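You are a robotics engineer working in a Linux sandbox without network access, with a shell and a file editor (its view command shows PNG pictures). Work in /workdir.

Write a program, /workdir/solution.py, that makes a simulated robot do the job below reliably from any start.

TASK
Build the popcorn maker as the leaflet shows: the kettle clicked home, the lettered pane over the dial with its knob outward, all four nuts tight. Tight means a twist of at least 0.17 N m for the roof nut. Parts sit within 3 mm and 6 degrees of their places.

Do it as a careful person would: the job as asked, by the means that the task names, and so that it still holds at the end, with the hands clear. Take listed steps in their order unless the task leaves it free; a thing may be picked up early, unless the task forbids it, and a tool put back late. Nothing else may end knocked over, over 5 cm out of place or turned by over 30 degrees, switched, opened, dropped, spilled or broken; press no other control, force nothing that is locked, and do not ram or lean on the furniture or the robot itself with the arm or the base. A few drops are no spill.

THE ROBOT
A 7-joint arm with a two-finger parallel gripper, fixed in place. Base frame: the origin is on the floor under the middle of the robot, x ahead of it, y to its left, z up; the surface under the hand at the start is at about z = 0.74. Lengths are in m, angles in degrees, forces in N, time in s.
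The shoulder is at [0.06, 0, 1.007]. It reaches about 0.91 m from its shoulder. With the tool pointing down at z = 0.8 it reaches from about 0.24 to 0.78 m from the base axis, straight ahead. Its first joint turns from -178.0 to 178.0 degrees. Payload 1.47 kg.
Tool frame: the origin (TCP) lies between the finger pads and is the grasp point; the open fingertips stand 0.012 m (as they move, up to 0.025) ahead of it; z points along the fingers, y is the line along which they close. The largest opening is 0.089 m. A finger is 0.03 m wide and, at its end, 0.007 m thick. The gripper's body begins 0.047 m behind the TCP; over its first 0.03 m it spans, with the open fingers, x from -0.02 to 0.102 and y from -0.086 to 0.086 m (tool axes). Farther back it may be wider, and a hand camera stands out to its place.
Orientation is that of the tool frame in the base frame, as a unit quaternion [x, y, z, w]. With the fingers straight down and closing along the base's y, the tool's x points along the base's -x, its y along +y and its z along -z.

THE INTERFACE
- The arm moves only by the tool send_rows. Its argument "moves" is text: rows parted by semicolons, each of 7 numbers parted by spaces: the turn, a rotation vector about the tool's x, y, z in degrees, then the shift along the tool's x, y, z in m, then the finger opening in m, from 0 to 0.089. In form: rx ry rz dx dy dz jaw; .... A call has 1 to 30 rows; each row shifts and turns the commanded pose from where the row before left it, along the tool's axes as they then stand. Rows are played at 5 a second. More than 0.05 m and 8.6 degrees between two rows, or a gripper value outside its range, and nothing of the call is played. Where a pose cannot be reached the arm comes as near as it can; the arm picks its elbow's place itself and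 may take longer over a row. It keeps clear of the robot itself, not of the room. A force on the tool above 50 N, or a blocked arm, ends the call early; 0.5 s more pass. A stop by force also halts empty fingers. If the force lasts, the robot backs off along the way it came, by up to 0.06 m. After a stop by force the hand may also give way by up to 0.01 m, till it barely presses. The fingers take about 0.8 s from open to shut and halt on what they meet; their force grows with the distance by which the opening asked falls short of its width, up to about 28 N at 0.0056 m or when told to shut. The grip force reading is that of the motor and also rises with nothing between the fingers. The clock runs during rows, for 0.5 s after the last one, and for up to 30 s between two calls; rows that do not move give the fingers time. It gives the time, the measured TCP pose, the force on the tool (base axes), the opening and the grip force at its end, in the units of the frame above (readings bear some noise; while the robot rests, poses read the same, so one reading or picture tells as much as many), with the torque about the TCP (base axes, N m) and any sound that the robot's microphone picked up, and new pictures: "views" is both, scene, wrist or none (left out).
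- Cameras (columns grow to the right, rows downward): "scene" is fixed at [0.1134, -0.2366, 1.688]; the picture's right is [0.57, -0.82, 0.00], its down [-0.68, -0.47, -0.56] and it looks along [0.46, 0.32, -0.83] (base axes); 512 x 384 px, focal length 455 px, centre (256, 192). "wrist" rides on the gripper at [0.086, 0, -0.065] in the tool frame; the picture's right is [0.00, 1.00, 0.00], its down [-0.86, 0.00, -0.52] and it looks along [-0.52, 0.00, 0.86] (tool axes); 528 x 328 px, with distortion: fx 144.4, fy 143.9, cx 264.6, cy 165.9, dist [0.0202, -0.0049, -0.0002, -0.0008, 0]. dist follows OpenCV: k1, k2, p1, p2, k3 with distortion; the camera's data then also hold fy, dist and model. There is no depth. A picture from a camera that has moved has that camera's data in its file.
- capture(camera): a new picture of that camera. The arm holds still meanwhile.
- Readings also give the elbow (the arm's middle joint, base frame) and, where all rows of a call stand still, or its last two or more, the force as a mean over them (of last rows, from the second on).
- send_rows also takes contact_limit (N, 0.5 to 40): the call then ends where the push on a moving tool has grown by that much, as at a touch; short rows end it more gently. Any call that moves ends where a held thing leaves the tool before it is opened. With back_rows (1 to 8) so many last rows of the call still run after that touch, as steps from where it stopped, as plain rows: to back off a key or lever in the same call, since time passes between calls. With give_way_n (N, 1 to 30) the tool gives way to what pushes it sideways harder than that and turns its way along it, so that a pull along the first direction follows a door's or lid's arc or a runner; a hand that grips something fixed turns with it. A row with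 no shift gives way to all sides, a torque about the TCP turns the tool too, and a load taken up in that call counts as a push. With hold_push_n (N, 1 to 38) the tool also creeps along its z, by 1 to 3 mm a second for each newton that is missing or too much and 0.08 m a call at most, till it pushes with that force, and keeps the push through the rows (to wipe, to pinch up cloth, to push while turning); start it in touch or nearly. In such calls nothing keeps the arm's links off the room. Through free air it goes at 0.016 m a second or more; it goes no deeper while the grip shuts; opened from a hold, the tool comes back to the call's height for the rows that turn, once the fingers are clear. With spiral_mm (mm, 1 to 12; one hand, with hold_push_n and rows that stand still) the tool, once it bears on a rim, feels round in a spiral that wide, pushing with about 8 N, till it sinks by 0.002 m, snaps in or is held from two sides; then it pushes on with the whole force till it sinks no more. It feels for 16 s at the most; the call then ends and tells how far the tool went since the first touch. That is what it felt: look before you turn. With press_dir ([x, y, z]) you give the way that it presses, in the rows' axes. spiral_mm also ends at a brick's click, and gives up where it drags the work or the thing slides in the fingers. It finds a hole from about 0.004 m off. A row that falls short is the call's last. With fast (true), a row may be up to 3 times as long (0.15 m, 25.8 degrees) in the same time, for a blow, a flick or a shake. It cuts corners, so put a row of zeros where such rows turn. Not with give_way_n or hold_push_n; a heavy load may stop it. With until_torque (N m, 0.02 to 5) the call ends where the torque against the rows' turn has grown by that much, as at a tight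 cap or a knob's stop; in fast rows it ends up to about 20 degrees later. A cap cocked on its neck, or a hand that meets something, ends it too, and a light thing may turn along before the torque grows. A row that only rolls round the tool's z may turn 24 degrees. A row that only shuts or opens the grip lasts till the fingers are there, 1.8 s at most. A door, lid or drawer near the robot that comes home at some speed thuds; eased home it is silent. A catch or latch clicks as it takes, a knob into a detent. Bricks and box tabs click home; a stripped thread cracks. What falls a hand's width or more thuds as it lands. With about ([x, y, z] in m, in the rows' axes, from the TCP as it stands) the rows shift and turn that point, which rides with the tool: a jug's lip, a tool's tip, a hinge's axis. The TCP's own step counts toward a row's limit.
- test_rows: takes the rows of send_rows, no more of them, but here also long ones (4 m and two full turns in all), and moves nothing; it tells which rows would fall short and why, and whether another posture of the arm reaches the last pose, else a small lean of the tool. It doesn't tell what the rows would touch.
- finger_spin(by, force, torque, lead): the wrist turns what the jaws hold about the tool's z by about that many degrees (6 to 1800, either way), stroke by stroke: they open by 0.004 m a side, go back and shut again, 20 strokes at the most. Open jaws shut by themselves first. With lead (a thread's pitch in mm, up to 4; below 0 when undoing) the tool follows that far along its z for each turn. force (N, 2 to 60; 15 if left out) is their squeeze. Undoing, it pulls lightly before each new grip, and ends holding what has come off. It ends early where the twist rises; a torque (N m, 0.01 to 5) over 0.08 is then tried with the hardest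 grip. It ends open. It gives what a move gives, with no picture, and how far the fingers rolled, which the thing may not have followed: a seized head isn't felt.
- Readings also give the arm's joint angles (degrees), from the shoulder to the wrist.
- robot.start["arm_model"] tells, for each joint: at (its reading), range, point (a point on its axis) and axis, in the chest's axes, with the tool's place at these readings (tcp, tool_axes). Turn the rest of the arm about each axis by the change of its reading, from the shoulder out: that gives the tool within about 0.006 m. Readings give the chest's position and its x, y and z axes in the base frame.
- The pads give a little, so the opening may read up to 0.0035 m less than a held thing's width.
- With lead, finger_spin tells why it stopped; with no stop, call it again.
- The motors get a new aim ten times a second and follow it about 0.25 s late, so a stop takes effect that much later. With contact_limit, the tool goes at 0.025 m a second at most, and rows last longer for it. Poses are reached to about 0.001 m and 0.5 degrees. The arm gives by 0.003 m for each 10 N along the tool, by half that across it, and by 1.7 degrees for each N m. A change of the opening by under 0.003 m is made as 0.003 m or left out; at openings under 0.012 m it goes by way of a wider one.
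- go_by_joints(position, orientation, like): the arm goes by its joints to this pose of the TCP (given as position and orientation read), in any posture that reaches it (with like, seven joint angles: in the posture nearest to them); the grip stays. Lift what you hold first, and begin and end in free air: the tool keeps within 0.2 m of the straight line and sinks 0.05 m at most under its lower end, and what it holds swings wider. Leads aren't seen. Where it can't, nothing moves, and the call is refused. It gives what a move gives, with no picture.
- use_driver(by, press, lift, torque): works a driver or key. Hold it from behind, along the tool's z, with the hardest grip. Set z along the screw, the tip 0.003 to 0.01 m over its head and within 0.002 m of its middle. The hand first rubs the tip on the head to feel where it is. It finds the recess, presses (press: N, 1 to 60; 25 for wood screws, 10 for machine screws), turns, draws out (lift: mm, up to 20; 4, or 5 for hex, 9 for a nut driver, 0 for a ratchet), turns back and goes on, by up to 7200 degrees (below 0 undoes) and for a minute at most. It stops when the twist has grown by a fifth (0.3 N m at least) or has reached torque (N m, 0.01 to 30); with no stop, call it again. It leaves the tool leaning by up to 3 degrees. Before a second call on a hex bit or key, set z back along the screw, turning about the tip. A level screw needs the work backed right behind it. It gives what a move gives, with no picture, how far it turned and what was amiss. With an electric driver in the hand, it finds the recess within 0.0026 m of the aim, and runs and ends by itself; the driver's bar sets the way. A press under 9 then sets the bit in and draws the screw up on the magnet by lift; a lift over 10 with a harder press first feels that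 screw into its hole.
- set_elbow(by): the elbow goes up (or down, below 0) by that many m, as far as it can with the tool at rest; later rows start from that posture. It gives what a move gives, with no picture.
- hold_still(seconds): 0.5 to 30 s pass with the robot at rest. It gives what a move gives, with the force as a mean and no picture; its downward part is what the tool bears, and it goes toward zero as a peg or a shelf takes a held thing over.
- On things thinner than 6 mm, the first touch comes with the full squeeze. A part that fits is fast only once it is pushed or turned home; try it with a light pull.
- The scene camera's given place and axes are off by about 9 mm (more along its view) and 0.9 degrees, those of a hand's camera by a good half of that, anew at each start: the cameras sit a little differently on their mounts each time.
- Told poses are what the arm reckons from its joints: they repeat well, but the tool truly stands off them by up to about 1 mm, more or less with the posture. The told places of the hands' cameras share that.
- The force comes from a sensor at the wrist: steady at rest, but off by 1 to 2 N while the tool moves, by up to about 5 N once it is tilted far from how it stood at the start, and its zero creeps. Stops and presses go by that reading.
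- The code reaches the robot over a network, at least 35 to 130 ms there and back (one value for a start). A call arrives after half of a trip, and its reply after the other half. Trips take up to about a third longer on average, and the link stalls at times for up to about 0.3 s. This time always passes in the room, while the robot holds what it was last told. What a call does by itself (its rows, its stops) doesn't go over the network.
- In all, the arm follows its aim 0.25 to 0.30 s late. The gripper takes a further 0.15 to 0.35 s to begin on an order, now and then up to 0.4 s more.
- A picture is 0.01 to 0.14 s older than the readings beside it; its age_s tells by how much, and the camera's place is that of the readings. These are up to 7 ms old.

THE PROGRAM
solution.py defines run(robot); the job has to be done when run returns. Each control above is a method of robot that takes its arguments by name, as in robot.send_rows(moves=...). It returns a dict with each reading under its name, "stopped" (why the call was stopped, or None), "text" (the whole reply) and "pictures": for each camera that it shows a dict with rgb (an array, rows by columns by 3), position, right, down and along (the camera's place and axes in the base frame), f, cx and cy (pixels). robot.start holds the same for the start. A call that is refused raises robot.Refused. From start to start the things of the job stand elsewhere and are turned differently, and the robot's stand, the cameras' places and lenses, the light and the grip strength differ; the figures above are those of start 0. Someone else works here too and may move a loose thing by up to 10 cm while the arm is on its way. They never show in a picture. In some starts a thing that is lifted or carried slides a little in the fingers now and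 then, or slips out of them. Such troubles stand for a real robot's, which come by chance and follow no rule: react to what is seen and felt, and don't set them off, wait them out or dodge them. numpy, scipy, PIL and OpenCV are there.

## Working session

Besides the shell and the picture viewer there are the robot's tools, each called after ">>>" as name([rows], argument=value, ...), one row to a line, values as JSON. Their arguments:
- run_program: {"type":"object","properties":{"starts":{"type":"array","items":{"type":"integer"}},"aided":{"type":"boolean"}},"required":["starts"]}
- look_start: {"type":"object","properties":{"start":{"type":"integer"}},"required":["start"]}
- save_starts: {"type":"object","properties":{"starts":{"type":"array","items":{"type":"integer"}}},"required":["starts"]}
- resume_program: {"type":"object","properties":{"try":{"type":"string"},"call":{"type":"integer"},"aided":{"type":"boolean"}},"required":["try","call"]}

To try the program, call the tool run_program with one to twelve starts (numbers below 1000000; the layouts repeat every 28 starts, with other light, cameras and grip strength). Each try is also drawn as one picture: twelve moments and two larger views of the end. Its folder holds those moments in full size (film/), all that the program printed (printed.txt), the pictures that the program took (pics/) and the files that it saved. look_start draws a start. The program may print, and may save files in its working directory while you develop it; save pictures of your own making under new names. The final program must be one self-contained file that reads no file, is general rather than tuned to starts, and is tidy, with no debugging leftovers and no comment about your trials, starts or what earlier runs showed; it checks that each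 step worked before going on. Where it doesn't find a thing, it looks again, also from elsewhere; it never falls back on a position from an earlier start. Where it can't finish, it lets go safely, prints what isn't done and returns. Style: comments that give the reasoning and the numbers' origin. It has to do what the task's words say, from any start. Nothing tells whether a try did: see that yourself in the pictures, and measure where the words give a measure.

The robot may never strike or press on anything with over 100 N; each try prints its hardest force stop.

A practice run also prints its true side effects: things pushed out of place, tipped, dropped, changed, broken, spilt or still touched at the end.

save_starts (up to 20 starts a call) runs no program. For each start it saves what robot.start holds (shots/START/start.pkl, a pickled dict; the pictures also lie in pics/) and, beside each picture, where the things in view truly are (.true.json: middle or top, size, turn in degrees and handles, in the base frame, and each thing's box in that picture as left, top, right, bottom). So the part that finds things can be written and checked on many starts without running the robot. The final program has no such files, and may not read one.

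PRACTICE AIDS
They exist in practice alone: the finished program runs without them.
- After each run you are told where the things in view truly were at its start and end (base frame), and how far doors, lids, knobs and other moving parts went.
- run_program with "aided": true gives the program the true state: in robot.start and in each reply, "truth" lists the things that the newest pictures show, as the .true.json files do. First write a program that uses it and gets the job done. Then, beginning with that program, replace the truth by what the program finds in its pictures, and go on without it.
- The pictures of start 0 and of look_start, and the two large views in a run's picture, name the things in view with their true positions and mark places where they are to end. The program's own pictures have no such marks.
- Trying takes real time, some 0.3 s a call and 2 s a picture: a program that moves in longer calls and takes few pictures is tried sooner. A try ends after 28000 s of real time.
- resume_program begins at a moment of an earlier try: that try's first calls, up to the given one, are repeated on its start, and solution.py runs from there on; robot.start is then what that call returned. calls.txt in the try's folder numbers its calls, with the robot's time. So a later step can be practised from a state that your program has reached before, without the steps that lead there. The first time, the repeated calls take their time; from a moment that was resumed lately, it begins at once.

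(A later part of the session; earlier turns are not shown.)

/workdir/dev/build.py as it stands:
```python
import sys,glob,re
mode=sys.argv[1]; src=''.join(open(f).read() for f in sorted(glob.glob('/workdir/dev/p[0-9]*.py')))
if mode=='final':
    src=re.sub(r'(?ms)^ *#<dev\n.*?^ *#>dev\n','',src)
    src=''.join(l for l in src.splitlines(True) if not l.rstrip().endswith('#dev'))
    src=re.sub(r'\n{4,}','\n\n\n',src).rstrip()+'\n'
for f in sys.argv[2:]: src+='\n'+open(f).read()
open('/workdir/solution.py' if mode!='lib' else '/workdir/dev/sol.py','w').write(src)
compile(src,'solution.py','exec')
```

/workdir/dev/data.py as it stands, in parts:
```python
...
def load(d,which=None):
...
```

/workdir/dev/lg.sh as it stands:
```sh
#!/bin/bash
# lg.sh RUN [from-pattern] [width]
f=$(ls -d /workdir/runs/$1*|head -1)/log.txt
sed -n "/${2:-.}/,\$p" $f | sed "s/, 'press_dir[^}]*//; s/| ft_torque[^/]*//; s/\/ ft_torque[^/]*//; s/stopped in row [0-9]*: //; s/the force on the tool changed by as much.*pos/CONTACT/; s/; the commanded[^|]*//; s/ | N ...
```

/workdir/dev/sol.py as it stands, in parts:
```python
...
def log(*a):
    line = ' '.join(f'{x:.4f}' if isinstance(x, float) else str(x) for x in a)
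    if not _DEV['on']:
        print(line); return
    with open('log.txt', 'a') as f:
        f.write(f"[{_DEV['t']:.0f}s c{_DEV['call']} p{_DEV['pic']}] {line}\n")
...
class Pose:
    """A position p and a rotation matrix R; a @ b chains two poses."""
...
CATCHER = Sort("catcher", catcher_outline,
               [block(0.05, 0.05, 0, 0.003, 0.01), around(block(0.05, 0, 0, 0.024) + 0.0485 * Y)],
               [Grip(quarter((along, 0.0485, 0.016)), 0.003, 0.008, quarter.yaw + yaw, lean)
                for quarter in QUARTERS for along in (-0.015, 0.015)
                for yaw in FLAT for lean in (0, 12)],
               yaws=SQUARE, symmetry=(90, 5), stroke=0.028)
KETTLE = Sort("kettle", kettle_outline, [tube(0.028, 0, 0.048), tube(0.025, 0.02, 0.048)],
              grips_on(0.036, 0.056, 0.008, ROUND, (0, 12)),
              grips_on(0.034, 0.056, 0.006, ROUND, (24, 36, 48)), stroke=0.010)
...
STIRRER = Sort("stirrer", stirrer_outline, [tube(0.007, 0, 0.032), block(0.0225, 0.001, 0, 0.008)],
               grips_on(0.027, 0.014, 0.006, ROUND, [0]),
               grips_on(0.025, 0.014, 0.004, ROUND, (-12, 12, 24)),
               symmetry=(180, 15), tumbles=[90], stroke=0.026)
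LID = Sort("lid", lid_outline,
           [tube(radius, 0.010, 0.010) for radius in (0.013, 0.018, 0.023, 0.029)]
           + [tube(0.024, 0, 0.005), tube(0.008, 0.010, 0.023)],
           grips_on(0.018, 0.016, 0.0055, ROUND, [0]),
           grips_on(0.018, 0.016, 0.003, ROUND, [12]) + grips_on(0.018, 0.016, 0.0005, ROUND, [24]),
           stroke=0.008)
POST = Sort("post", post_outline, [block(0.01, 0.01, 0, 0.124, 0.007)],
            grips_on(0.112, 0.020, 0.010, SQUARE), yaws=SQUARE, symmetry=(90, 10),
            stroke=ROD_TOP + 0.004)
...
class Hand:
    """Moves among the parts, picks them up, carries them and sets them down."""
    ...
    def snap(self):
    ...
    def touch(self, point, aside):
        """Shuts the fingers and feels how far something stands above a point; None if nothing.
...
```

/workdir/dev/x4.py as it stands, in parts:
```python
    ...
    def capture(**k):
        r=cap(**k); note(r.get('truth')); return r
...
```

```bash
cd /workdir && bash dev/lg.sh 021 "draw" 200 | grep -v 'cand\|rec ' | cut -c1-190 | head -130
```

```text
[39s c27 p13] draw 0.0400 0.0058 0.0434
[39s c27 p13] plan base <0.6686 -0.0601 0.7981 yaw 179.4 tilt 0.0> 0.0000 (<0.6686 -0.0601 0.8300 yaw -0.6 tilt 180.0>, <0.6288 -0.0561 0.8300 yaw -0.6 tilt 180.0>)
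[74s c29 p14]   pregrasp base 0.8800 [-0.4 -0.1  0. ]
[79s c34 p14]   settle 2 [-0.35  0.1   0.  ]
[81s c35 p14]   grip 0 -> 0.0400 27.7000 [ 0.2 -0.3  0.3]
[88s c39 p14]   grip 0.0480 -> 0.0476 0.0000 [ 0.2 -0.2  0.2]
[91s c41 p14]   elbow [17.3, 21.9, -27.6, 92.7, 10.6, 68.0, -11.8]
[92s c42 p14] set_elbow {'by': 0.3} <0.6280 -0.0565 0.9580 yaw -0.8 tilt 179.9> gap 0.0888 F [ 0.3 -0.4  0. ] / out of reach, approached as far as the arm can: row 1
[92s c42 p14]   elbow [17.2, 21.9, -27.6, 92.6, 10.7, 68.1, -11.8]
[97s c48 p17]   base <0.6285 -0.0566 0.7981 yaw 179.4 tilt 0.0> q 0.9200 [-0.3 -0.4  0. ] -0.0300
[97s c48 p17] === done 0 catcher
[98s c49 p17]   elbow [18.2, -20.0, -25.0, 147.5, -19.5, 21.7, 14.1]
[99s c50 p17] set_elbow {'by': 0.3} <0.5172 -0.0452 0.9666 yaw -5.6 tilt 150.1> gap 0.0888 F [ 0.3 -0.3  0.2] / out of reach, approached as far as the arm can: row 1
[99s c50 p17]   elbow [18.2, -20.0, -25.0, 147.5, -19.5, 21.7, 14.1]
[109s c56 p20] inspect catcher <0.7101 0.1133 0.7480 yaw 3.1 tilt 0.0> 0.9000 [-2.5 -0.2  0. ]
[109s c56 p20] plan catcher <0.7101 0.1133 0.7480 yaw 3.1 tilt 0.0> 1.0300 (<0.6608 0.1256 0.7805 yaw 93.1 tilt 180.0>, <0.6440 -0.0082 0.8306 yaw -0.6 tilt 180.0>)
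[118s c59 p21]   pregrasp catcher 0.9200 [0.6 0.3 0. ]
[123s c64 p21]   settle 2 [0.05 0.68 0.  ]
[124s c65 p21]   grip 0 -> 0.0029 24.6000 [ 0.4 -0.5  0.3]
[124s c66 p22]   held catcher like 0.7000 0.7300 d [ 0.7 -0.3 -1. ] [-0.1  0.6  0.3]
[126s c68 p23]   held catcher like 0.7500 0.8100 d [-0.4 -0.1  0.1] [-0.1  0.2  0.2]
[131s c70 p24]   held catcher like 0.6300 0.7200 d [-0.4  0.   0.5] [-0.1  0.9  0.1]
[131s c70 p24]   base <0.6279 -0.0559 0.7981 yaw 179.4 tilt 0.0> q 0.9100 [-0.7  0.7  0. ] 0.0300
[134s c74 p24]   settle 3 [-0.85 -0.32 -0.  ]
[136s c75 p24]   rows 6 {'contact_limit': 2} off [-0.1  0.4  4.5] <0.6423 -0.0075 0.8586 yaw -0.6 tilt 179.7> gap 0.0029 F [ 0.3 -0.7  0.7] | CONTACT 
[145s c76 p24]   rows 3 {'hold_push_n': 3} off [  1.    0.8 -27.5] <0.6433 -0.0067 0.8311 yaw 0.1 tilt 179.6> gap 0.0029 F [ 0.4 -0.7  0.7] | it sank and bears again, or is held from two sid
[145s c76 p24]   above 0.3000 side [1.2 0.5]
[146s c77 p24]   rows 2 {'contact_limit': 5} off [-0.2 -0.1  3.3] <0.6431 -0.0068 0.8311 yaw 0.1 tilt 179.6> gap 0.0029 F [-0.1 -0.6  0.5] | CONTACT 
[146s c77 p24]   home 0.3000 side [1.  0.4]
[148s c78 p24]   grip 0.0110 -> 0.0108 0.1000 [ 0.3 -0.5  0.1]
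[152s c81 p24]   grip 0 -> 0.0000 22.5000 [ 0.4 -0.4  0.4]
[155s c83 p24]   rows 9 {'contact_limit': 2} off [ 0.6 -0.1  5.3] <0.6440 -0.0112 0.8467 yaw 0.2 tilt 179.7> gap 0.0000 F [ 0.1 -0.6  1.3] | CONTACT 
[155s c83 p24]   touch 0.3000
[156s c84 p24] === done 1 kettle
[159s c85 p24]   elbow [15.5, 23.4, -20.5, 89.3, 8.7, 68.8, -6.8]
[160s c86 p24] set_elbow {'by': 0.3} <0.6427 -0.0106 0.9580 yaw 0.2 tilt 179.8> gap 0.0888 F [ 0.2 -0.8  0.4] / out of reach, approached as far as the arm can: row 1
[160s c86 p24]   elbow [15.5, 23.4, -20.5, 89.2, 8.7, 68.9, -6.8]
[170s c92 p27] inspect kettle <0.7013 -0.1867 0.7480 yaw 0.0 tilt 0.0> 0.6500 [ 0.9 -0.7  0. ]
[170s c92 p27] plan kettle <0.7013 -0.1867 0.7480 yaw 0.0 tilt 0.0> 0.0000 (<0.7013 -0.1867 0.7976 yaw -45.0 tilt 180.0>, <0.6279 -0.0559 0.8758 yaw -0.6 tilt 180.0>)
[175s c94 p28]   pregrasp kettle 0.7400 [0.1 0.4 0. ]
[179s c97 p28]   settle 0 [ 0.23  0.28 -0.  ]
[180s c98 p28]   grip 0 -> 0.0553 27.7000 [ 0.2 -0.4  0.5]
[180s c99 p29]   held kettle like 0.8000 0.8200 d [-0.7 -0.   0.6] [-0.1 -0.3 -0. ]
[182s c101 p30]   held kettle like 0.0900 0.1000 d [-0.5  0.1  0.6] [-0.  -0.9 -0. ]
[183s c102 p30]   rows 15 {} off [  73.1 -130.3  -28.1] <0.7011 -0.1862 0.8694 yaw -45.0 tilt 179.7> gap 0.0000 F [-0.1 -0.1 -0.1] | the held thing left the tool
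[183s c102 p30] MISHAP a part slipped out of the fingers
[185s c103 p30]   grip 0.0080 -> 0.0081 0.0000 [ 0.3 -0.5  0.2]
[186s c104 p30]   elbow [-3.1, 47.0, -27.2, 51.2, 19.7, 85.6, 20.8]
[188s c105 p30] set_elbow {'by': 0.3} <0.7008 -0.1860 0.9707 yaw -44.9 tilt 179.7> gap 0.0081 F [ 0.2 -0.3  0.4] / out of reach, approached as far as the arm can: row 1
[188s c105 p30]   elbow [-3.7, 46.9, -26.1, 51.0, 18.9, 85.6, 21.1]
[192s c108 p30] go_by_joints {'position': [0.46, 0.2, 1.04], 'orientation': [0.9961946980917454, 0.0, 0.08715574274765815, 0.0], 'like': [26.56505117707799, -10.0, 0.0, 120.0, 0.0, 63.224660
[210s c124 p38] found roof <0.6695 0.2756 0.7480 yaw -0.5 tilt 0.0> 0.6600
[210s c124 p38] found post <0.5244 0.1141 0.7480 yaw -1.8 tilt 0.0> 0.5200
[210s c124 p38] found post <0.5228 0.1839 0.7480 yaw 89.5 tilt 0.0> 0.3900
[210s c124 p38] found post <0.5239 0.3238 0.7480 yaw -1.0 tilt 0.0> 0.3900
[210s c124 p38] found post <0.5236 0.2541 0.7480 yaw -1.9 tilt 0.0> 0.3600
[210s c124 p38] found rack <0.7265 -0.3821 0.7480 yaw 88.3 tilt 0.0> 0.6900
[210s c124 p38] found rack <0.6607 -0.3812 0.7480 yaw 89.7 tilt 0.0> 0.6700
[210s c124 p38] found rack <0.5296 -0.3829 0.7480 yaw 89.3 tilt 0.0> 0.6500
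[210s c124 p38] found rack <0.5966 -0.3801 0.7480 yaw 88.0 tilt 0.0> 0.6400
[210s c124 p38] found kettle <0.7018 -0.1838 0.7480 yaw 0.0 tilt 0.0> 0.4700
[210s c124 p38] found lid <0.5648 -0.2585 0.7480 yaw 0.0 tilt 0.0> 0.6400
[210s c124 p38] found nut <0.4432 -0.0760 0.7400 yaw -0.0 tilt 0.0> 0.6600
[210s c124 p38] found nut <0.4861 0.0561 0.7480 yaw -0.0 tilt 0.0> 0.5300
[210s c124 p38] found nut <0.3432 -0.1479 0.7524 yaw -107.7 tilt 90.0> 0.4700
[210s c124 p38] found nut <0.4625 -0.1679 0.7400 yaw -0.0 tilt 0.0> 0.4600
[210s c124 p38] found nut <0.4548 -0.0352 0.7524 yaw 159.9 tilt 90.0> 0.4300
[210s c124 p38]    pane <0.7266 -0.3801 0.7480 yaw 89.1 tilt 2.1> [0.0, 0.0] [0. 0.]
[210s c124 p38]    pane <0.6605 -0.3857 0.7480 yaw 90.4 tilt 2.8> [0.0, 0.0] [0. 0.]
[210s c124 p38]    pane <0.5295 -0.3801 0.7480 yaw 89.2 tilt 1.9> [0.0, 0.18] [0.17 0.  ]
[210s c124 p38]    pane <0.5965 -0.3815 0.7480 yaw 89.4 tilt 2.4> [0.66, 0.06] [0.  0.1]
[238s c125 p38]   elbow [54.8, 50.1, -20.2, 48.1, -1.7, 65.2, 44.4]
[239s c126 p38] set_elbow {'by': 0.3} <0.6298 0.4922 0.9944 yaw 0.1 tilt 155.0> gap 0.0888 F [ 0.3 -0.3 -0.1] / out of reach, approached as far as the arm can: row 1
[239s c126 p38]   elbow [54.8, 50.1, -20.2, 48.1, -1.7, 65.2, 44.4]
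[251s c132 p41] inspect kettle <0.7013 -0.1857 0.7480 yaw -0.0 tilt 0.0> 0.7000 [-0.5 -1.9  0. ]
[251s c132 p41] plan kettle <0.7013 -0.1857 0.7480 yaw -0.0 tilt 0.0> 0.0000 (<0.7013 -0.1857 0.7976 yaw -45.0 tilt 180.0>, <0.6279 -0.0559 0.8758 yaw -0.6 tilt 180.0>)
[255s c134 p42]   pregrasp kettle 0.7400 [-0.3  0.   0. ]
[259s c137 p42]   settle 0 [0.11 0.04 0.  ]
[261s c138 p42]   grip 0 -> 0.0543 27.8000 [ 0.4 -0.5  0.2]
[261s c139 p43]   held kettle like 0.8300 0.8300 d [-0.8  0.   0.7] [ 0.2 -0.4  0. ]
[263s c141 p44]   held kettle like 0.7100 0.7100 d [-1.   0.1  0.9] [ 0.1 -0.3  0. ]
[266s c143 p45]   held kettle like 0.6500 0.6800 d [-0.2  0.1  0.6] [ 0.1  0.8 -0. ]
[266s c143 p45]   base <0.6283 -0.0560 0.7981 yaw 179.4 tilt 0.0> q 0.9600 [ 0.5 -0.1  0. ] -0.0400
[267s c144 p45]   settle 0 [ 0.08 -0.24  0.  ]
[269s c145 p45]   rows 6 {'contact_limit': 2} off [-0.1 -0.1  2.2] <0.6281 -0.0561 0.8837 yaw -0.8 tilt 179.8> gap 0.0543 F [ 0.4 -0.6 -0.8] | CONTACT 
[288s c146 p45]   rows 3 {'hold_push_n': 3} off [ 0.2  1.4 -5.9] <0.6283 -0.0547 0.8778 yaw -2.3 tilt 178.8> gap 0.0543 F [-4.8 -5.6  3.2] | mean force: [0.42, -0.78, 1.58] / the tool went s
[288s c146 p45]   above 1.4000 side [-0.4  0.4]
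[289s c147 p45]   rows 3 {'contact_limit': 5} off [0.2 0.  6.7] <0.6285 -0.0547 0.8781 yaw -2.3 tilt 178.8> gap 0.0543 F [-0.1 -1.6  1. ] | CONTACT 
[289s c147 p45]   home 1.7000 side [-0.2  0.4]
[290s c148 p45]   grip 0.0640 -> 0.0636 0.0000 [ 0.2 -0.7  0. ]
[295s c151 p45]   grip 0 -> 0.0000 22.6000 [ 0.4 -0.7 -0.2]
[298s c153 p45]   rows 9 {'contact_limit': 2} off [ 0.3 -0.2  6.8] <0.6285 -0.0597 0.8882 yaw -2.2 tilt 179.8> gap 0.0000 F [ 0.1 -0.7  0.7] | CONTACT 
[298s c153 p45]   touch 1.8000
[299s c154 p45]   rows 3 {'hold_push_n': 24} off [ 0.4 -0.3 -1.5] <0.6289 -0.0600 0.8867 yaw -2.2 tilt 179.7> gap 0.0000 F [-8.5  0.8 21.1] | mean force: [-6.22, 0.36, 14.81] / heard: snap
[301s c155 p45] === done 2 stirrer
[303s c156 p45]   elbow [17.1, 21.9, -27.9, 92.3, 10.9, 68.5, -10.8]
[304s c157 p45] set_elbow {'by': 0.3} <0.6282 -0.0595 0.9594 yaw -2.2 tilt 179.8> gap 0.0888 F [ 0.3 -0.6  0. ] / out of reach, approached as far as the arm can: row 1
[304s c157 p45]   elbow [17.0, 22.0, -27.8, 92.2, 10.9, 68.5, -10.8]
[316s c163 p48] inspect nut <0.4716 -0.1686 0.7524 yaw -86.7 tilt 90.0> 0.6100 [ 0.3 -1.1  3.4]
[333s c170 p51] inspect nut <0.4851 0.0560 0.7463 yaw -0.0 tilt 0.7> 0.6600 [-1.1 -0.1 -1.7]
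[350s c177 p54] inspect nut <0.4669 -0.0272 0.7524 yaw -93.7 tilt 90.0> 0.6300 [-0.   0.4  0. ]
[367s c184 p57] inspect stirrer <0.4493 -0.0787 0.7400 yaw 73.7 tilt 0.0> 0.0300 [ 6.2 -2.6  7. ]
[373s c187 p57] go_by_joints {'position': [0.46, 0.2, 1.04], 'orientation': [0.9961946980917454, 0.0, 0.08715574274765815, 0.0], 'like': [26.56505117707799, -10.0, 0.0, 120.0, 0.0, 63.224660
[390s c203 p65] found roof <0.6704 0.2759 0.7480 yaw 89.4 tilt 0.0> 0.7200
[390s c203 p65] found post <0.5246 0.2542 0.7480 yaw -1.9 tilt 0.0> 0.5200
[390s c203 p65] found post <0.5232 0.1144 0.7480 yaw -2.3 tilt 0.0> 0.3900
[390s c203 p65] found post <0.5241 0.1845 0.7480 yaw -2.1 tilt 0.0> 0.3800
[390s c203 p65] found post <0.5231 0.3244 0.7480 yaw 89.7 tilt 0.0> 0.3700
[390s c203 p65] found rack <0.5968 -0.3827 0.7480 yaw 89.3 tilt 0.0> 0.7000
[390s c203 p65] found rack <0.7271 -0.3825 0.7480 yaw 89.3 tilt 0.0> 0.6900
[390s c203 p65] found rack <0.5320 -0.3801 0.7480 yaw 89.5 tilt 0.0> 0.6700
[390s c203 p65] found rack <0.6629 -0.3819 0.7480 yaw 89.0 tilt 0.0> 0.6600
[390s c203 p65] found lid <0.5658 -0.2600 0.7480 yaw 0.0 tilt 0.0> 0.6600
[390s c203 p65] found nut <0.4223 -0.0221 0.7400 yaw -0.0 tilt 0.0> 0.6200
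[390s c203 p65] found nut <0.4853 0.0558 0.7480 yaw -0.0 tilt 0.0> 0.5000
[390s c203 p65] found stirrer <0.3380 -0.1457 0.7400 yaw 87.3 tilt 0.0> 0.4200
[390s c203 p65] found nut <0.4593 -0.1783 0.7524 yaw 162.3 tilt 90.0> 0.4200
[390s c203 p65] found nut <0.4585 -0.0255 0.7400 yaw 0.0 tilt 0.0> 0.4100
[390s c203 p65]    pane <0.5970 -0.3797 0.7480 yaw 89.4 tilt 2.5> [0.52, 0.18] [0.   0.32]
[390s c203 p65]    pane <0.7273 -0.3794 0.7480 yaw 89.0 tilt 3.4> [0.0, 0.0] [0. 0.]
[390s c203 p65]    pane <0.5320 -0.3785 0.7480 yaw 88.3 tilt 3.0> [0.0, 0.08] [0.08 0.  ]
[390s c203 p65]    pane <0.6630 -0.3805 0.7480 yaw 89.1 tilt 3.0> [0.0, 0.27] [0.3 0. ]
[414s c204 p65]   elbow [59.9, 32.2, -30.8, 81.0, 2.2, 49.8, 34.9]
[415s c205 p65] set_elbow {'by': 0.3} <0.6390 0.3805 0.9936 yaw 0.0 tilt 155.0> gap 0.0888 F [ 0.8 -0.5  0.4] / out of reach, approached as far as the arm can: row 1
[415s c205 p65]   elbow [52.2, 30.3, -20.0, 81.0, -6.0, 49.9, 39.6]
[427s c211 p68] inspect stirrer <0.3373 -0.1486 0.7400 yaw 105.6 tilt 0.0> 0.6700 [-0.7 -2.9  0. ]
[427s c211 p68] plan stirrer <0.3373 -0.1486 0.7400 yaw 105.6 tilt 0.0> 3.4400 (<0.3373 -0.1486 0.7860 yaw -29.4 tilt 180.0>, <0.6283 -0.0560 0.8841 yaw 29.4 tilt 180.0>)
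[433s c213 p69]   pregrasp stirrer 0.6500 [0.5 0.4 0. ]
[438s c217 p69]   settle 1 [-0.41  0.29  0.  ]
[440s c218 p69]   grip 0 -> 0.0140 28.0000 [ 0.8 -0.6  0. ]
```

View /workdir/runs/021_start118/film.png

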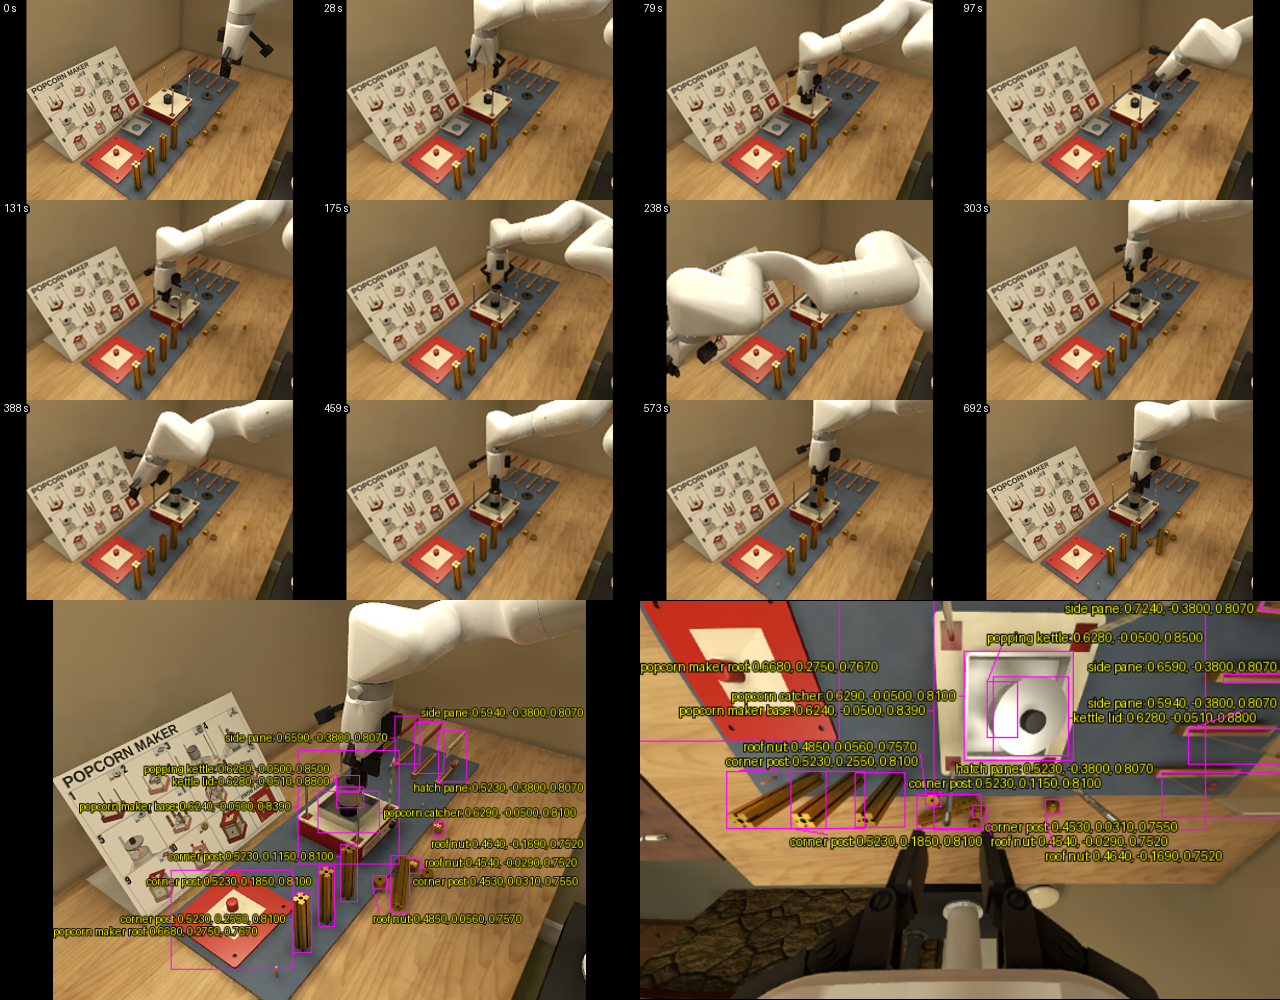

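```bash
cd /workdir && bash dev/lg.sh 021 "c218 " 200 | grep -v 'cand\|rec \|elbow\|found\| pane <\|grip 0\.0\|settle' | cut -c1-210
```

```text
[440s c218 p69]   grip 0 -> 0.0140 28.0000 [ 0.8 -0.6  0. ]
[440s c219 p70]   held stirrer like 0.6000 0.5800 d [-0.1  0.   0.2] [ 0.   1.6 -0.1]
[441s c221 p71]   held stirrer like 0.5900 0.5800 d [-1.2  0.2  0.5] [-0.  -1.   0.1]
[445s c223 p72]   held stirrer like 0.5100 0.5300 d [-0.8  0.1  0.2] [-0.   0.   0.1]
[445s c223 p72]   base <0.6288 -0.0562 0.7981 yaw 179.3 tilt 0.0> q 0.9500 [ 0.5 -0.2  0. ] -0.0600
[449s c226 p72]   rows 6 {'contact_limit': 2} off [0.5 0.3 1.4] <0.6286 -0.0562 0.9081 yaw 29.5 tilt 179.7> gap 0.0140 F [1.3 0.1 0.4] | CONTACT 
[454s c227 p72]   rows 3 {'hold_push_n': 3} off [  0.8   0.9 -22.4] <0.6294 -0.0553 0.8857 yaw 29.5 tilt 179.3> gap 0.0140 F [ 0.8 -0.2  0.7] | it sank and bears again, or is held from two sides| mean
[454s c227 p72]   above 0.8000 side [0.5 0.8]
[456s c228 p72]   rows 2 {'contact_limit': 5} off [ 0.  -0.1  3.8] <0.6294 -0.0554 0.8857 yaw 29.5 tilt 179.3> gap 0.0140 F [ 0.6 -0.4  0.6] | CONTACT 
[456s c228 p72]   home 0.8000 side [0.5 0.7]
[461s c232 p72]   grip 0 -> 0.0000 22.5000 [ 0.8 -0.2 -0.3]
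[464s c234 p72]   rows 9 {'contact_limit': 2} off [-0.1  0.   6.1] <0.6304 -0.0592 0.8955 yaw 29.5 tilt 179.6> gap 0.0000 F [ 0.8 -0.4 -0.2] | CONTACT 
[464s c234 p72]   touch 1.1000
[466s c235 p72] === done 3 lid
[480s c243 p75] inspect lid <0.5670 -0.2603 0.7480 yaw -0.0 tilt 0.0> 0.8100 [ 1.2 -0.3  0. ]
[480s c243 p75] plan lid <0.5670 -0.2603 0.7480 yaw -0.0 tilt 0.0> 1.1200 (<0.5670 -0.2603 0.7855 yaw -0.0 tilt 180.0>, <0.6288 -0.0562 0.9056 yaw -30.7 tilt 180.0>)
[486s c245 p76]   pregrasp lid 0.7100 [1.6 0.7 0. ]
[492s c249 p76]   grip 0 -> 0.0156 28.0000 [ 0.8 -0.2 -0.1]
[492s c250 p77]   held lid like 0.4100 0.4500 d [-0.9  0.1  0.7] [-0.   0.5  0. ]
[493s c252 p78]   held lid like 0.4000 0.4500 d [-1.6  0.   1.3] [-0.   0.5  0. ]
[497s c254 p79]   held lid like 0.5800 0.6000 d [-1.5 -0.   1.1] [ 0.   0.8 -0. ]
[497s c254 p79]   base <0.6284 -0.0560 0.7981 yaw 179.3 tilt 0.0> q 0.9800 [-0.4  0.2  0. ] 0.0200
[502s c258 p79]   rows 6 {'contact_limit': 2} off [-0.2 -0.2  1.4] <0.6283 -0.0562 0.9113 yaw -30.5 tilt 179.7> gap 0.0156 F [ 0.8 -0.3  0.2] | CONTACT 
[514s c259 p79]   rows 3 {'hold_push_n': 3} off [ 1.4 -1.4 -5.9] <0.6297 -0.0576 0.9054 yaw -29.0 tilt 179.0> gap 0.0156 F [1.  0.2 0.4] | it sank and bears again, or is held from two sides| mean forc
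[514s c259 p79]   above -0.0000 side [ 1.2 -0.9]
[516s c260 p79]   rows 2 {'contact_limit': 5} off [0.  0.  2.9] <0.6297 -0.0576 0.9053 yaw -29.0 tilt 179.0> gap 0.0156 F [1.  0.1 0.4] | CONTACT 
[516s c260 p79]   home -0.1000 side [ 1.2 -0.9]
[521s c264 p79]   grip 0 -> 0.0000 22.6000 [ 0.9 -0.2 -0.4]
[524s c266 p79]   rows 9 {'contact_limit': 2} off [0.3 0.6 5.2] <0.6270 -0.0584 0.9156 yaw -29.1 tilt 179.9> gap 0.0000 F [ 0.5 -0.1  0.6] | CONTACT 
[524s c266 p79]   touch 0.2000
[526s c267 p79] === done 4 post
[537s c275 p82] inspect post <0.5227 0.3244 0.7480 yaw -0.6 tilt 0.0> 0.7300 [-0.4 -0.1  0. ]
[537s c275 p82] plan post <0.5227 0.3244 0.7480 yaw -0.6 tilt 0.0> 0.0100 (<0.5227 0.3244 0.8750 yaw -0.6 tilt 180.0>, <0.5641 0.0098 0.9211 yaw -0.7 tilt 180.0>)
[541s c277 p83]   pregrasp post 0.6900 [1.3 0.5 0. ]
[548s c283 p83]   grip 0 -> 0.0200 28.0000 [ 0.8 -0.2 -0.1]
[548s c284 p84]   held post like 0.7900 0.8300 d [-2.7  0.   2. ] [ 0.2  0.7 -0. ]
[549s c286 p85]   held post like 0.7800 0.8200 d [-2.7  0.1  2.1] [ 0.3  0.7 -0. ]
[553s c288 p86]   held post like 0.6100 0.6500 d [-2.3  0.1  1.7] [ 0.3  0.7 -0. ]
[553s c288 p86]   base <0.6283 -0.0564 0.7981 yaw 179.2 tilt 0.0> q 0.9700 [-0.1 -0.4  0. ] -0.1100
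[558s c293 p86]   above 131.9000 side [-0.6 -0.1]
[560s c294 p86]   rows 30 {'contact_limit': 5} off [  0.1  -0.3 110.6] <0.5641 0.0095 1.0460 yaw -0.6 tilt 179.9> gap 0.0200 F [ 1.1 -0.4  0.2] | CONTACT 
[560s c294 p86]   above 123.7000 side [-0.3  0.1]
[561s c295 p86]   rows 30 {'contact_limit': 5} off [  0.1   0.  118.7] <0.5642 0.0095 1.0460 yaw -0.6 tilt 180.0> gap 0.0200 F [ 1.3 -0.3  0.2] | CONTACT 
[573s c296 p86]   rows 3 {'hold_push_n': 3} off [  0.9  -1.3 -48.4] <0.5651 0.0082 0.9976 yaw -1.0 tilt 179.2> gap 0.0200 F [-0.7  0.9 -0.2] | mean force: [0.9, -0.27, 0.43] / the tool went since the 
[573s c296 p86]   above 75.3000 side [-0.1  0.3]
[577s c297 p86]   rows 20 {'contact_limit': 5} off [-0.1  0.1 33.2] <0.5650 0.0083 0.9505 yaw -0.9 tilt 179.4> gap 0.0200 F [-1.6  1.9 -0.7] | the force on the tool changed by as much as was asked
[577s c297 p86]   above 28.2000 side [ 0.1 -0.1]
[579s c298 p86]   rows 8 {'contact_limit': 5} off [-0.1  0.6  3. ] <0.5649 0.0089 0.9223 yaw -0.9 tilt 179.5> gap 0.0200 F [-1.7  1.9  0.7] | CONTACT 
[579s c298 p86]   home -0.0000 side [0.2 0.5]
[585s c302 p86]   grip 0 -> 0.0000 20.4000 [ 1.  -0.1 -0.3]
[588s c304 p86]   rows 9 {'contact_limit': 2} off [ 0.5 -0.7 10.4] <0.5645 -0.0038 0.9478 yaw -0.9 tilt 179.9> gap 0.0000 F [ 0.6 -0.1  0.3] | CONTACT 
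[588s c304 p86]   touch 5.4000
[596s c310 p86]   grip 0 -> 0.0200 27.9000 [ 0.7 -0.7  0.1]
[606s c314 p87]   held post like 0.3100 0.2600 d [-1.3  0.2 -0.1] [-0.3  1.6  0.1]
[606s c314 p87]   base <0.6284 -0.0564 0.7981 yaw 179.2 tilt 0.0> q 0.9700 [0.2 0.  0. ] 0.0000
[609s c316 p87]   above 132.0000 side [0.1 0.1]
[610s c317 p87]   rows 30 {'contact_limit': 5} off [ -0.    0.1 115.5] <0.5644 0.0096 1.0499 yaw -0.8 tilt 179.9> gap 0.0200 F [ 0.7 -0.4 -0.9] | CONTACT 
[610s c317 p87]   above 128.5000 side [-0.1  0.2]
[618s c319 p87]   rows 3 {'contact_limit': 5} off [-0.3 -0.2  8.2] <0.5641 0.0094 0.9266 yaw -0.8 tilt 179.9> gap 0.0200 F [ 0.7 -0.3  0.1] | CONTACT 
[618s c319 p87]   above 5.2000 side [-0.4 -0. ]
[620s c320 p87]   rows 3 {'contact_limit': 5} off [0.1 0.  8.2] <0.5642 0.0094 0.9266 yaw -0.8 tilt 179.9> gap 0.0200 F [ 0.6 -0.4  0.4] | CONTACT 
[637s c321 p87]   rows 3 {'hold_push_n': 3} off [-1.2  1.  -0.1] <0.5630 0.0104 0.9265 yaw -1.1 tilt 179.7> gap 0.0200 F [-10.3  -2.6   6.6] | mean force: [0.63, -0.64, 1.98] / the tool went since the
[637s c321 p87]   above 5.1000 side [-2.  1.]
[638s c322 p87]   rows 3 {'contact_limit': 5} off [-0.1  0.2 10.1] <0.5629 0.0106 0.9265 yaw -1.3 tilt 179.5> gap 0.0200 F [ 0.3 -0.8  1.2] | CONTACT 
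[641s c323 p87]   rows 12 {'hold_push_n': 3} off [ 0.1 -0.2 -0.1] <0.5630 0.0104 0.9264 yaw -1.4 tilt 179.7> gap 0.0200 F [ 0.1 -0.5  2.6] 
[641s c323 p87]   above 5.0000 side [-1.7  0.4]
[642s c324 p87]   rows 3 {'contact_limit': 5} off [-0.1  0.   8.1] <0.5629 0.0104 0.9265 yaw -1.4 tilt 179.7> gap 0.0200 F [ 0.5 -0.4  0.7] | CONTACT 
[660s c325 p87]   rows 3 {'hold_push_n': 3} off [-3.5  0.3  0. ] <0.5594 0.0107 0.9265 yaw -1.3 tilt 179.9> gap 0.0200 F [ 3.1  0.  -0.5] | mean force: [0.58, -0.72, 1.76] / the tool went since the fi
[660s c325 p87]   above 5.1000 side [-4.8  1. ]
[661s c326 p87]   rows 3 {'contact_limit': 5} off [-0.1 -0.2 10.1] <0.5593 0.0105 0.9265 yaw -1.3 tilt 180.0> gap 0.0200 F [ 3.7  0.3 -0.1] | CONTACT 
[671s c330 p88]   held post like 0.2700 0.3100 d [-0.5  0.1  0.9] [-0.1 -0.2  0.1]
[671s c330 p88]   base <0.6260 -0.0541 0.7981 yaw -179.8 tilt 0.0> q 0.8900 [-2.4  2.3  0. ] 0.9200
[672s c331 p88]   missed <0.5610 0.0107 1.0614 yaw 0.2 tilt 179.9> [ 0.0006 -0.0011  0.0048] [-0.3433 -0.3442 -0.1541] [13.6, 4.4, -12.9, 95.6, 0.7, 80.0, 0.6]
[673s c332 p88]   missed <0.5610 0.0107 1.0614 yaw 0.2 tilt 179.9> [ 0.0011 -0.001   0.0047] [-0.2287 -0.0003  0.3041] [13.5, 4.7, -12.9, 95.1, 0.9, 80.3, 0.1]
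[673s c333 p88]   missed <0.5610 0.0107 1.0614 yaw 0.2 tilt 179.9> [0.0001 0.0001 0.0048] [ 0.3443 -0.5725 -0.384 ] [13.5, 4.1, -12.9, 96.1, 1.2, 79.4, 0.5]
[673s c333 p88] MISHAP the arm does not reach a pose
[675s c334 p88]   missed <0.5643 0.0094 0.9468 yaw -0.8 tilt 179.9> [-0.0041  0.0013 -0.0137] [ 0.0054  0.9167 -0.0305] [12.9, 8.5, -12.3, 112.3, 2.1, 60.3, 0.5]
[676s c335 p88]   missed <0.5643 0.0094 0.9468 yaw -0.8 tilt 179.9> [-0.0033  0.001  -0.0042] [0.2362 1.1443 0.0839] [12.7, 8.4, -12.3, 110.8, 2.2, 62.3, 0.2]
[677s c336 p88]   missed <0.5643 0.0094 0.9468 yaw -0.8 tilt 179.9> [0.0007 0.0051 0.001 ] [0.4597 0.2261 0.542 ] [12.8, 8.1, -12.0, 110.5, 2.4, 62.0, 0.0]
[677s c336 p88] MISHAP the arm does not reach a pose
[679s c337 p88]   rows 9 {} off [  7.9  -5.1 102. ] <0.5722 0.0043 1.0488 yaw -1.0 tilt 177.1> gap 0.0200 F [ 0.6 -0.5  0. ] | the force on the tool passed its limit at 50 N (the readings are from af 
[679s c337 p88] MISHAP a move was stopped: the force on the tool passed its limit at 50 N (the readings are from after the stop)
[681s c338 p88]   rows 6 {} off [ 6.2 -1.1 80.2] <0.5705 0.0083 1.0270 yaw -0.7 tilt 178.8> gap 0.0200 F [ 0.6 -0.5 -0.7] | the force on the tool passed its limit at 50 N (the readings are from af / s
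[681s c338 p88] MISHAP a move was stopped: the force on the tool passed its limit at 50 N (the readings are from after the stop)
[683s c339 p88]   rows 7 {} off [-3.1  0.3  2.3] <0.5612 0.0097 0.9491 yaw -0.6 tilt 179.7> gap 0.0200 F [-9.7 -0.8  4. ] / stops so far: 2, the hardest at 50 N
[684s c340 p88]   rows 14 {'contact_limit': 2} off [-6.1  0.6 19.2] <0.5582 0.0100 0.9400 yaw -0.5 tilt 179.3> gap 0.0200 F [-6.1 -0.2 -0.9] | CONTACT / stops so far: 2, the hardest at 50 N
[687s c341 p88]   rows 3 {} off [-2.1  0.1 -1.6] <0.5561 0.0101 0.9384 yaw -0.5 tilt 179.0> gap 0.0283 F [ 0.5 -0.2 -0.4] | mean force: [0.48, -0.23, -0.43] / stops so far: 2, the hardest at 50 N
[688s c342 p88]   rows 3 {} off [ 2.9 -0.   3.4] <0.5611 0.0099 0.9734 yaw -0.5 tilt 179.8> gap 0.0283 F [ 0.5 -0.1 -0.1] / stops so far: 2, the hardest at 50 N
[688s c342 p88]   missed <0.5582 0.0099 0.9700 yaw -0.5 tilt 179.3> [ 0.0029 -0.      0.0034] [-0.1164 -0.4579  0.0002] [11.2, 6.0, -10.4, 108.7, 1.2, 65.6, 0.8]
[689s c343 p88]   rows 1 {} off [ 0.1 -0.2  0. ] <0.5583 0.0097 0.9700 yaw -0.5 tilt 179.3> gap 0.0283 F [ 0.8 -0.2  0. ] / stops so far: 2, the hardest at 50 N
[691s c344 p88]   rows 3 {} off [ 0.1 -0.2  0. ] <0.5583 0.0096 0.9700 yaw -0.5 tilt 179.3> gap 0.0364 F [ 0.7 -0.3 -0.1] | mean force: [0.68, -0.29, -0.07] / stops so far: 2, the hardest at 50 N
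[692s c345 p88]   rows 2 {} off [ 0.1 -0.2 -0.5] <0.5583 0.0096 0.9700 yaw -0.5 tilt 179.3> gap 0.0364 F [ 0.7 -0.3 -0.1] / stops so far: 2, the hardest at 50 N
```

```bash
cd /workdir && python3 - <<'E'
import sys; sys.path.insert(0,'dev')
from data import *
for v in load('021'):
    m=v.meta
    if m['held']:
        sort={s.name:s for s in (CATCHER,KETTLE,STIRRER,LID,POST)}[m['held']]; p=v.tool@Pose(m['hold'][0],np.array(m['hold'][1])); c=p(sort.middle)
        t=min(m['truth'],key=lambda t:np.linalg.norm(c-t['centre']))
        print(v.number,m['tag'],t['name'],np.round((t['centre']-c)*1e3,1),t['tilt'],t['foot_top_z'])
print(m['truth'][0])
E
cat > dev/x6.py <<'E'
def run(robot):
    h=Hand(robot); a=h.arm; a.jaw=0
    top=np.array([0.5647,0.0092,0.918])
    for aside in (0.0125,0.015,-0.0125,0.010):
        log('aside',aside,h.touch(top,aside)); r=robot.capture(camera='scene'); v=h.snap(); log([t for t in v.truth if 'post' in t['name'] and t['centre'][0]>.55])
E
python3 dev/build.py dev dev/x6.py; sed -n 298,305p runs/021*/calls.txt | cut -c1-100
```

```text
22 gripped catcher popcorn catcher [-0.4  0.8 -0.1] 0 [0.748, 0.772]
23 lifted catcher popcorn catcher [-0.5  0.7 -0.3] 0 [0.769, 0.793]
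24 hover catcher popcorn catcher [-0.4  0.4 -0.1] 0 [0.838, 0.862]
29 gripped kettle popping kettle [-0.3  0.3  0. ] 0 [0.748, 0.796]
30 lifted kettle popping kettle [ -0.2   1.1 -21.3] 0 [0.748, 0.796]
43 gripped kettle popping kettle [-0.2  0.5  0. ] 0 [0.748, 0.796]
44 lifted kettle popping kettle [-0.2 -0.1  0. ] 0 [0.768, 0.816]
45 hover kettle popping kettle [-0.6  0.9  0.3] 0 [0.847, 0.896]
70 gripped stirrer kernel stirrer [-0.9  1.   0. ] 0 [0.74, 0.772]
71 lifted stirrer kernel stirrer [-1.2  0.5 -0.3] 0 [0.76, 0.792]
72 hover stirrer kernel stirrer [-0.8 -0.3 -0. ] 0 [0.876, 0.908]
77 gripped lid kettle lid [-1.6  0.4  0.5] 0 [0.748, 0.771]
78 lifted lid kettle lid [-1.3  0.   0.1] 0 [0.768, 0.792]
79 hover lid kettle lid [-1.3  0.5  0.2] 0 [0.888, 0.912]
84 gripped post corner post [-1.1  0.5  0. ] 0 [0.748, 0.872]
85 lifted post corner post [-1.   0.4 -0.6] 0 [0.768, 0.893]
86 hover post corner post [-0.7  0.1 -0.2] 0 [0.943, 1.067]
87 hover post corner post [-0.2  0.2 -4.9] 0 [0.938, 1.062]
88 hover post corner post [-0.7  0.6 -7.9] 0 [0.935, 1.059]
{'name': 'popcorn maker base', 'centre': [0.621, -0.053, 0.839], 'size': [0.164, 0.172, 0.183], 'yaw': -89.0, 'tilt': 0, 'foot_top_z': [0.748, 0.931]}
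298 579.3 s send_rows
299 580.8 s send_rows
300 582.0 s send_rows
301 582.8 s send_rows
302 584.7 s send_rows
303 585.7 s send_rows
304 587.8 s send_rows
305 589.0 s send_rows
```

>>> resume_program(try="021_start118", call=301, aided=true)

```text
start 118: the program ran to its end; ended at 605 s after 24 calls; force stops 0; side effects: none; picture: runs/022_start118/film.png
truly, at the start (base frame, m): popcorn maker base middle [0.664, -0.06, 0.839], turned -90.0 degrees; popcorn catcher middle [0.71, 0.114, 0.76], turned -176.0 degrees; kernel stirrer middle [0.337, -0.147, 0.756], turned -79.0 degrees; kettle lid middle [0.567, -0.259, 0.759], turned -101.0 degrees; corner post middle [0.523, 0.325, 0.81], turned -90.0 degrees; corner post middle [0.523, 0.255, 0.81], turned -90.0 degrees; corner post middle [0.523, 0.185, 0.81], turned -90.0 degrees; corner post middle [0.523, 0.115, 0.81], turned -90.0 degrees; side pane middle [0.726, -0.38, 0.807], turned -90.0 degrees; side pane middle [0.661, -0.38, 0.807], turned -90.0 degrees; side pane middle [0.596, -0.38, 0.807], turned -90.0 degrees; hatch pane middle [0.525, -0.38, 0.807], turned -90.0 degrees; popcorn maker roof middle [0.668, 0.275, 0.767], turned -90.0 degrees; popping kettle middle [0.701, -0.186, 0.772], turned 84.0 degrees; roof nut middle [0.459, -0.026, 0.753], turned -93.0 degrees; roof nut middle [0.464, -0.169, 0.752], turned -87.0 degrees
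truly, at the end (base frame, m): popcorn maker base middle [0.624, -0.055, 0.839], turned -90.0 degrees; popcorn catcher middle [0.629, -0.055, 0.81], turned 90.0 degrees; kettle lid middle [0.628, -0.056, 0.88], turned -129.0 degrees; corner post middle [0.564, 0.01, 0.856], turned -91.0 degrees; corner post middle [0.523, 0.255, 0.81], turned -90.0 degrees; corner post middle [0.523, 0.185, 0.81], turned -90.0 degrees; corner post middle [0.523, 0.115, 0.81], turned -90.0 degrees; side pane middle [0.724, -0.38, 0.807], turned -90.0 degrees; side pane middle [0.659, -0.38, 0.807], turned -90.0 degrees; side pane middle [0.594, -0.38, 0.807], turned -90.0 degrees; hatch pane middle [0.523, -0.38, 0.807], turned -90.0 degrees; popcorn maker roof middle [0.668, 0.275, 0.767], turned -90.0 degrees; popping kettle middle [0.628, -0.055, 0.85], turned 132.0 degrees; roof nut middle [0.459, -0.026, 0.753], turned -93.0 degrees; roof nut middle [0.464, -0.169, 0.752], turned -87.0 degrees; roof nut middle [0.485, 0.056, 0.757], turned 110.0 degrees
```

```bash
cd /workdir && bash dev/lg.sh 022 . 170 | grep -v 'grip 0' ; ls runs/022*/pics | head; python3 - <<'E'
import cv2,glob,numpy as np
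fs=sorted(glob.glob('/workdir/runs/022*/pics/*wrist.png'))[-4:]
cv2.imwrite('/workdir/tmp/a.png',np.hstack([cv2.resize(cv2.imread(f)[130:290,205:325],None,fx=3,fy=3,interpolation=cv2.INTER_CUBIC) for f in fs]))
E
```

```text
[589s c4 p0]   rows 9 {'contact_limit': 2} off [ 0.4 -0.2 10.5] <0.5649 -0.0035 0.9478 yaw -0.9 tilt 179.9> gap 0.0000 F [ 0.7 -0.2  0.5] | CONTACT 
[589s c4 p0]   touch 5.5000
[589s c4 p0] aside 0.0125 0.0055
[589s c5 p1] [{'name': 'corner post', 'centre': [0.564, 0.01, 0.856], 'size': [0.02, 0.02, 0.124], 'yaw': -91.0, 'tilt': 0, 'foot_top_z': [0.794, 0.918]}]
[594s c9 p1]   rows 9 {'contact_limit': 2} off [ 0.8 -0.6  9.7] <0.5653 -0.0064 0.9470 yaw -1.0 tilt 179.9> gap 0.0000 F [ 1.2 -2.3  0.5] | CONTACT 
[594s c9 p1]   touch 4.7000
[594s c9 p1] aside 0.0150 0.0047
[594s c10 p2] [{'name': 'corner post', 'centre': [0.564, 0.01, 0.856], 'size': [0.02, 0.02, 0.124], 'yaw': -91.0, 'tilt': 0, 'foot_top_z': [0.794, 0.918]}]
[600s c14 p2]   rows 9 {'contact_limit': 2} off [ 0.2  0.3 10.6] <0.5651 0.0220 0.9479 yaw -0.9 tilt 179.9> gap 0.0000 F [ 1.  -0.1  0.2] | CONTACT 
[600s c14 p2]   touch 5.6000
[600s c14 p2] aside -0.0125 0.0056
[600s c15 p3] [{'name': 'corner post', 'centre': [0.564, 0.01, 0.856], 'size': [0.02, 0.02, 0.124], 'yaw': -91.0, 'tilt': 0, 'foot_top_z': [0.794, 0.918]}]
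[605s c19 p3]   rows 9 {'contact_limit': 2} off [-0.2  0.3 10.8] <0.5643 -0.0005 0.9481 yaw -1.0 tilt 179.9> gap 0.0000 F [ 0.5 -0.2  0.5] | CONTACT 
[605s c19 p3]   touch 5.8000
[605s c19 p3] aside 0.0100 0.0058
[605s c20 p4] [{'name': 'corner post', 'centre': [0.564, 0.01, 0.856], 'size': [0.02, 0.02, 0.124], 'yaw': -91.0, 'tilt': 0, 'foot_top_z': [0.794, 0.918]}]
345_scene.json
345_scene.png
346_wrist.json
346_wrist.png
351_scene.json
351_scene.png
352_wrist.json
352_wrist.png
357_scene.json
357_scene.png
```

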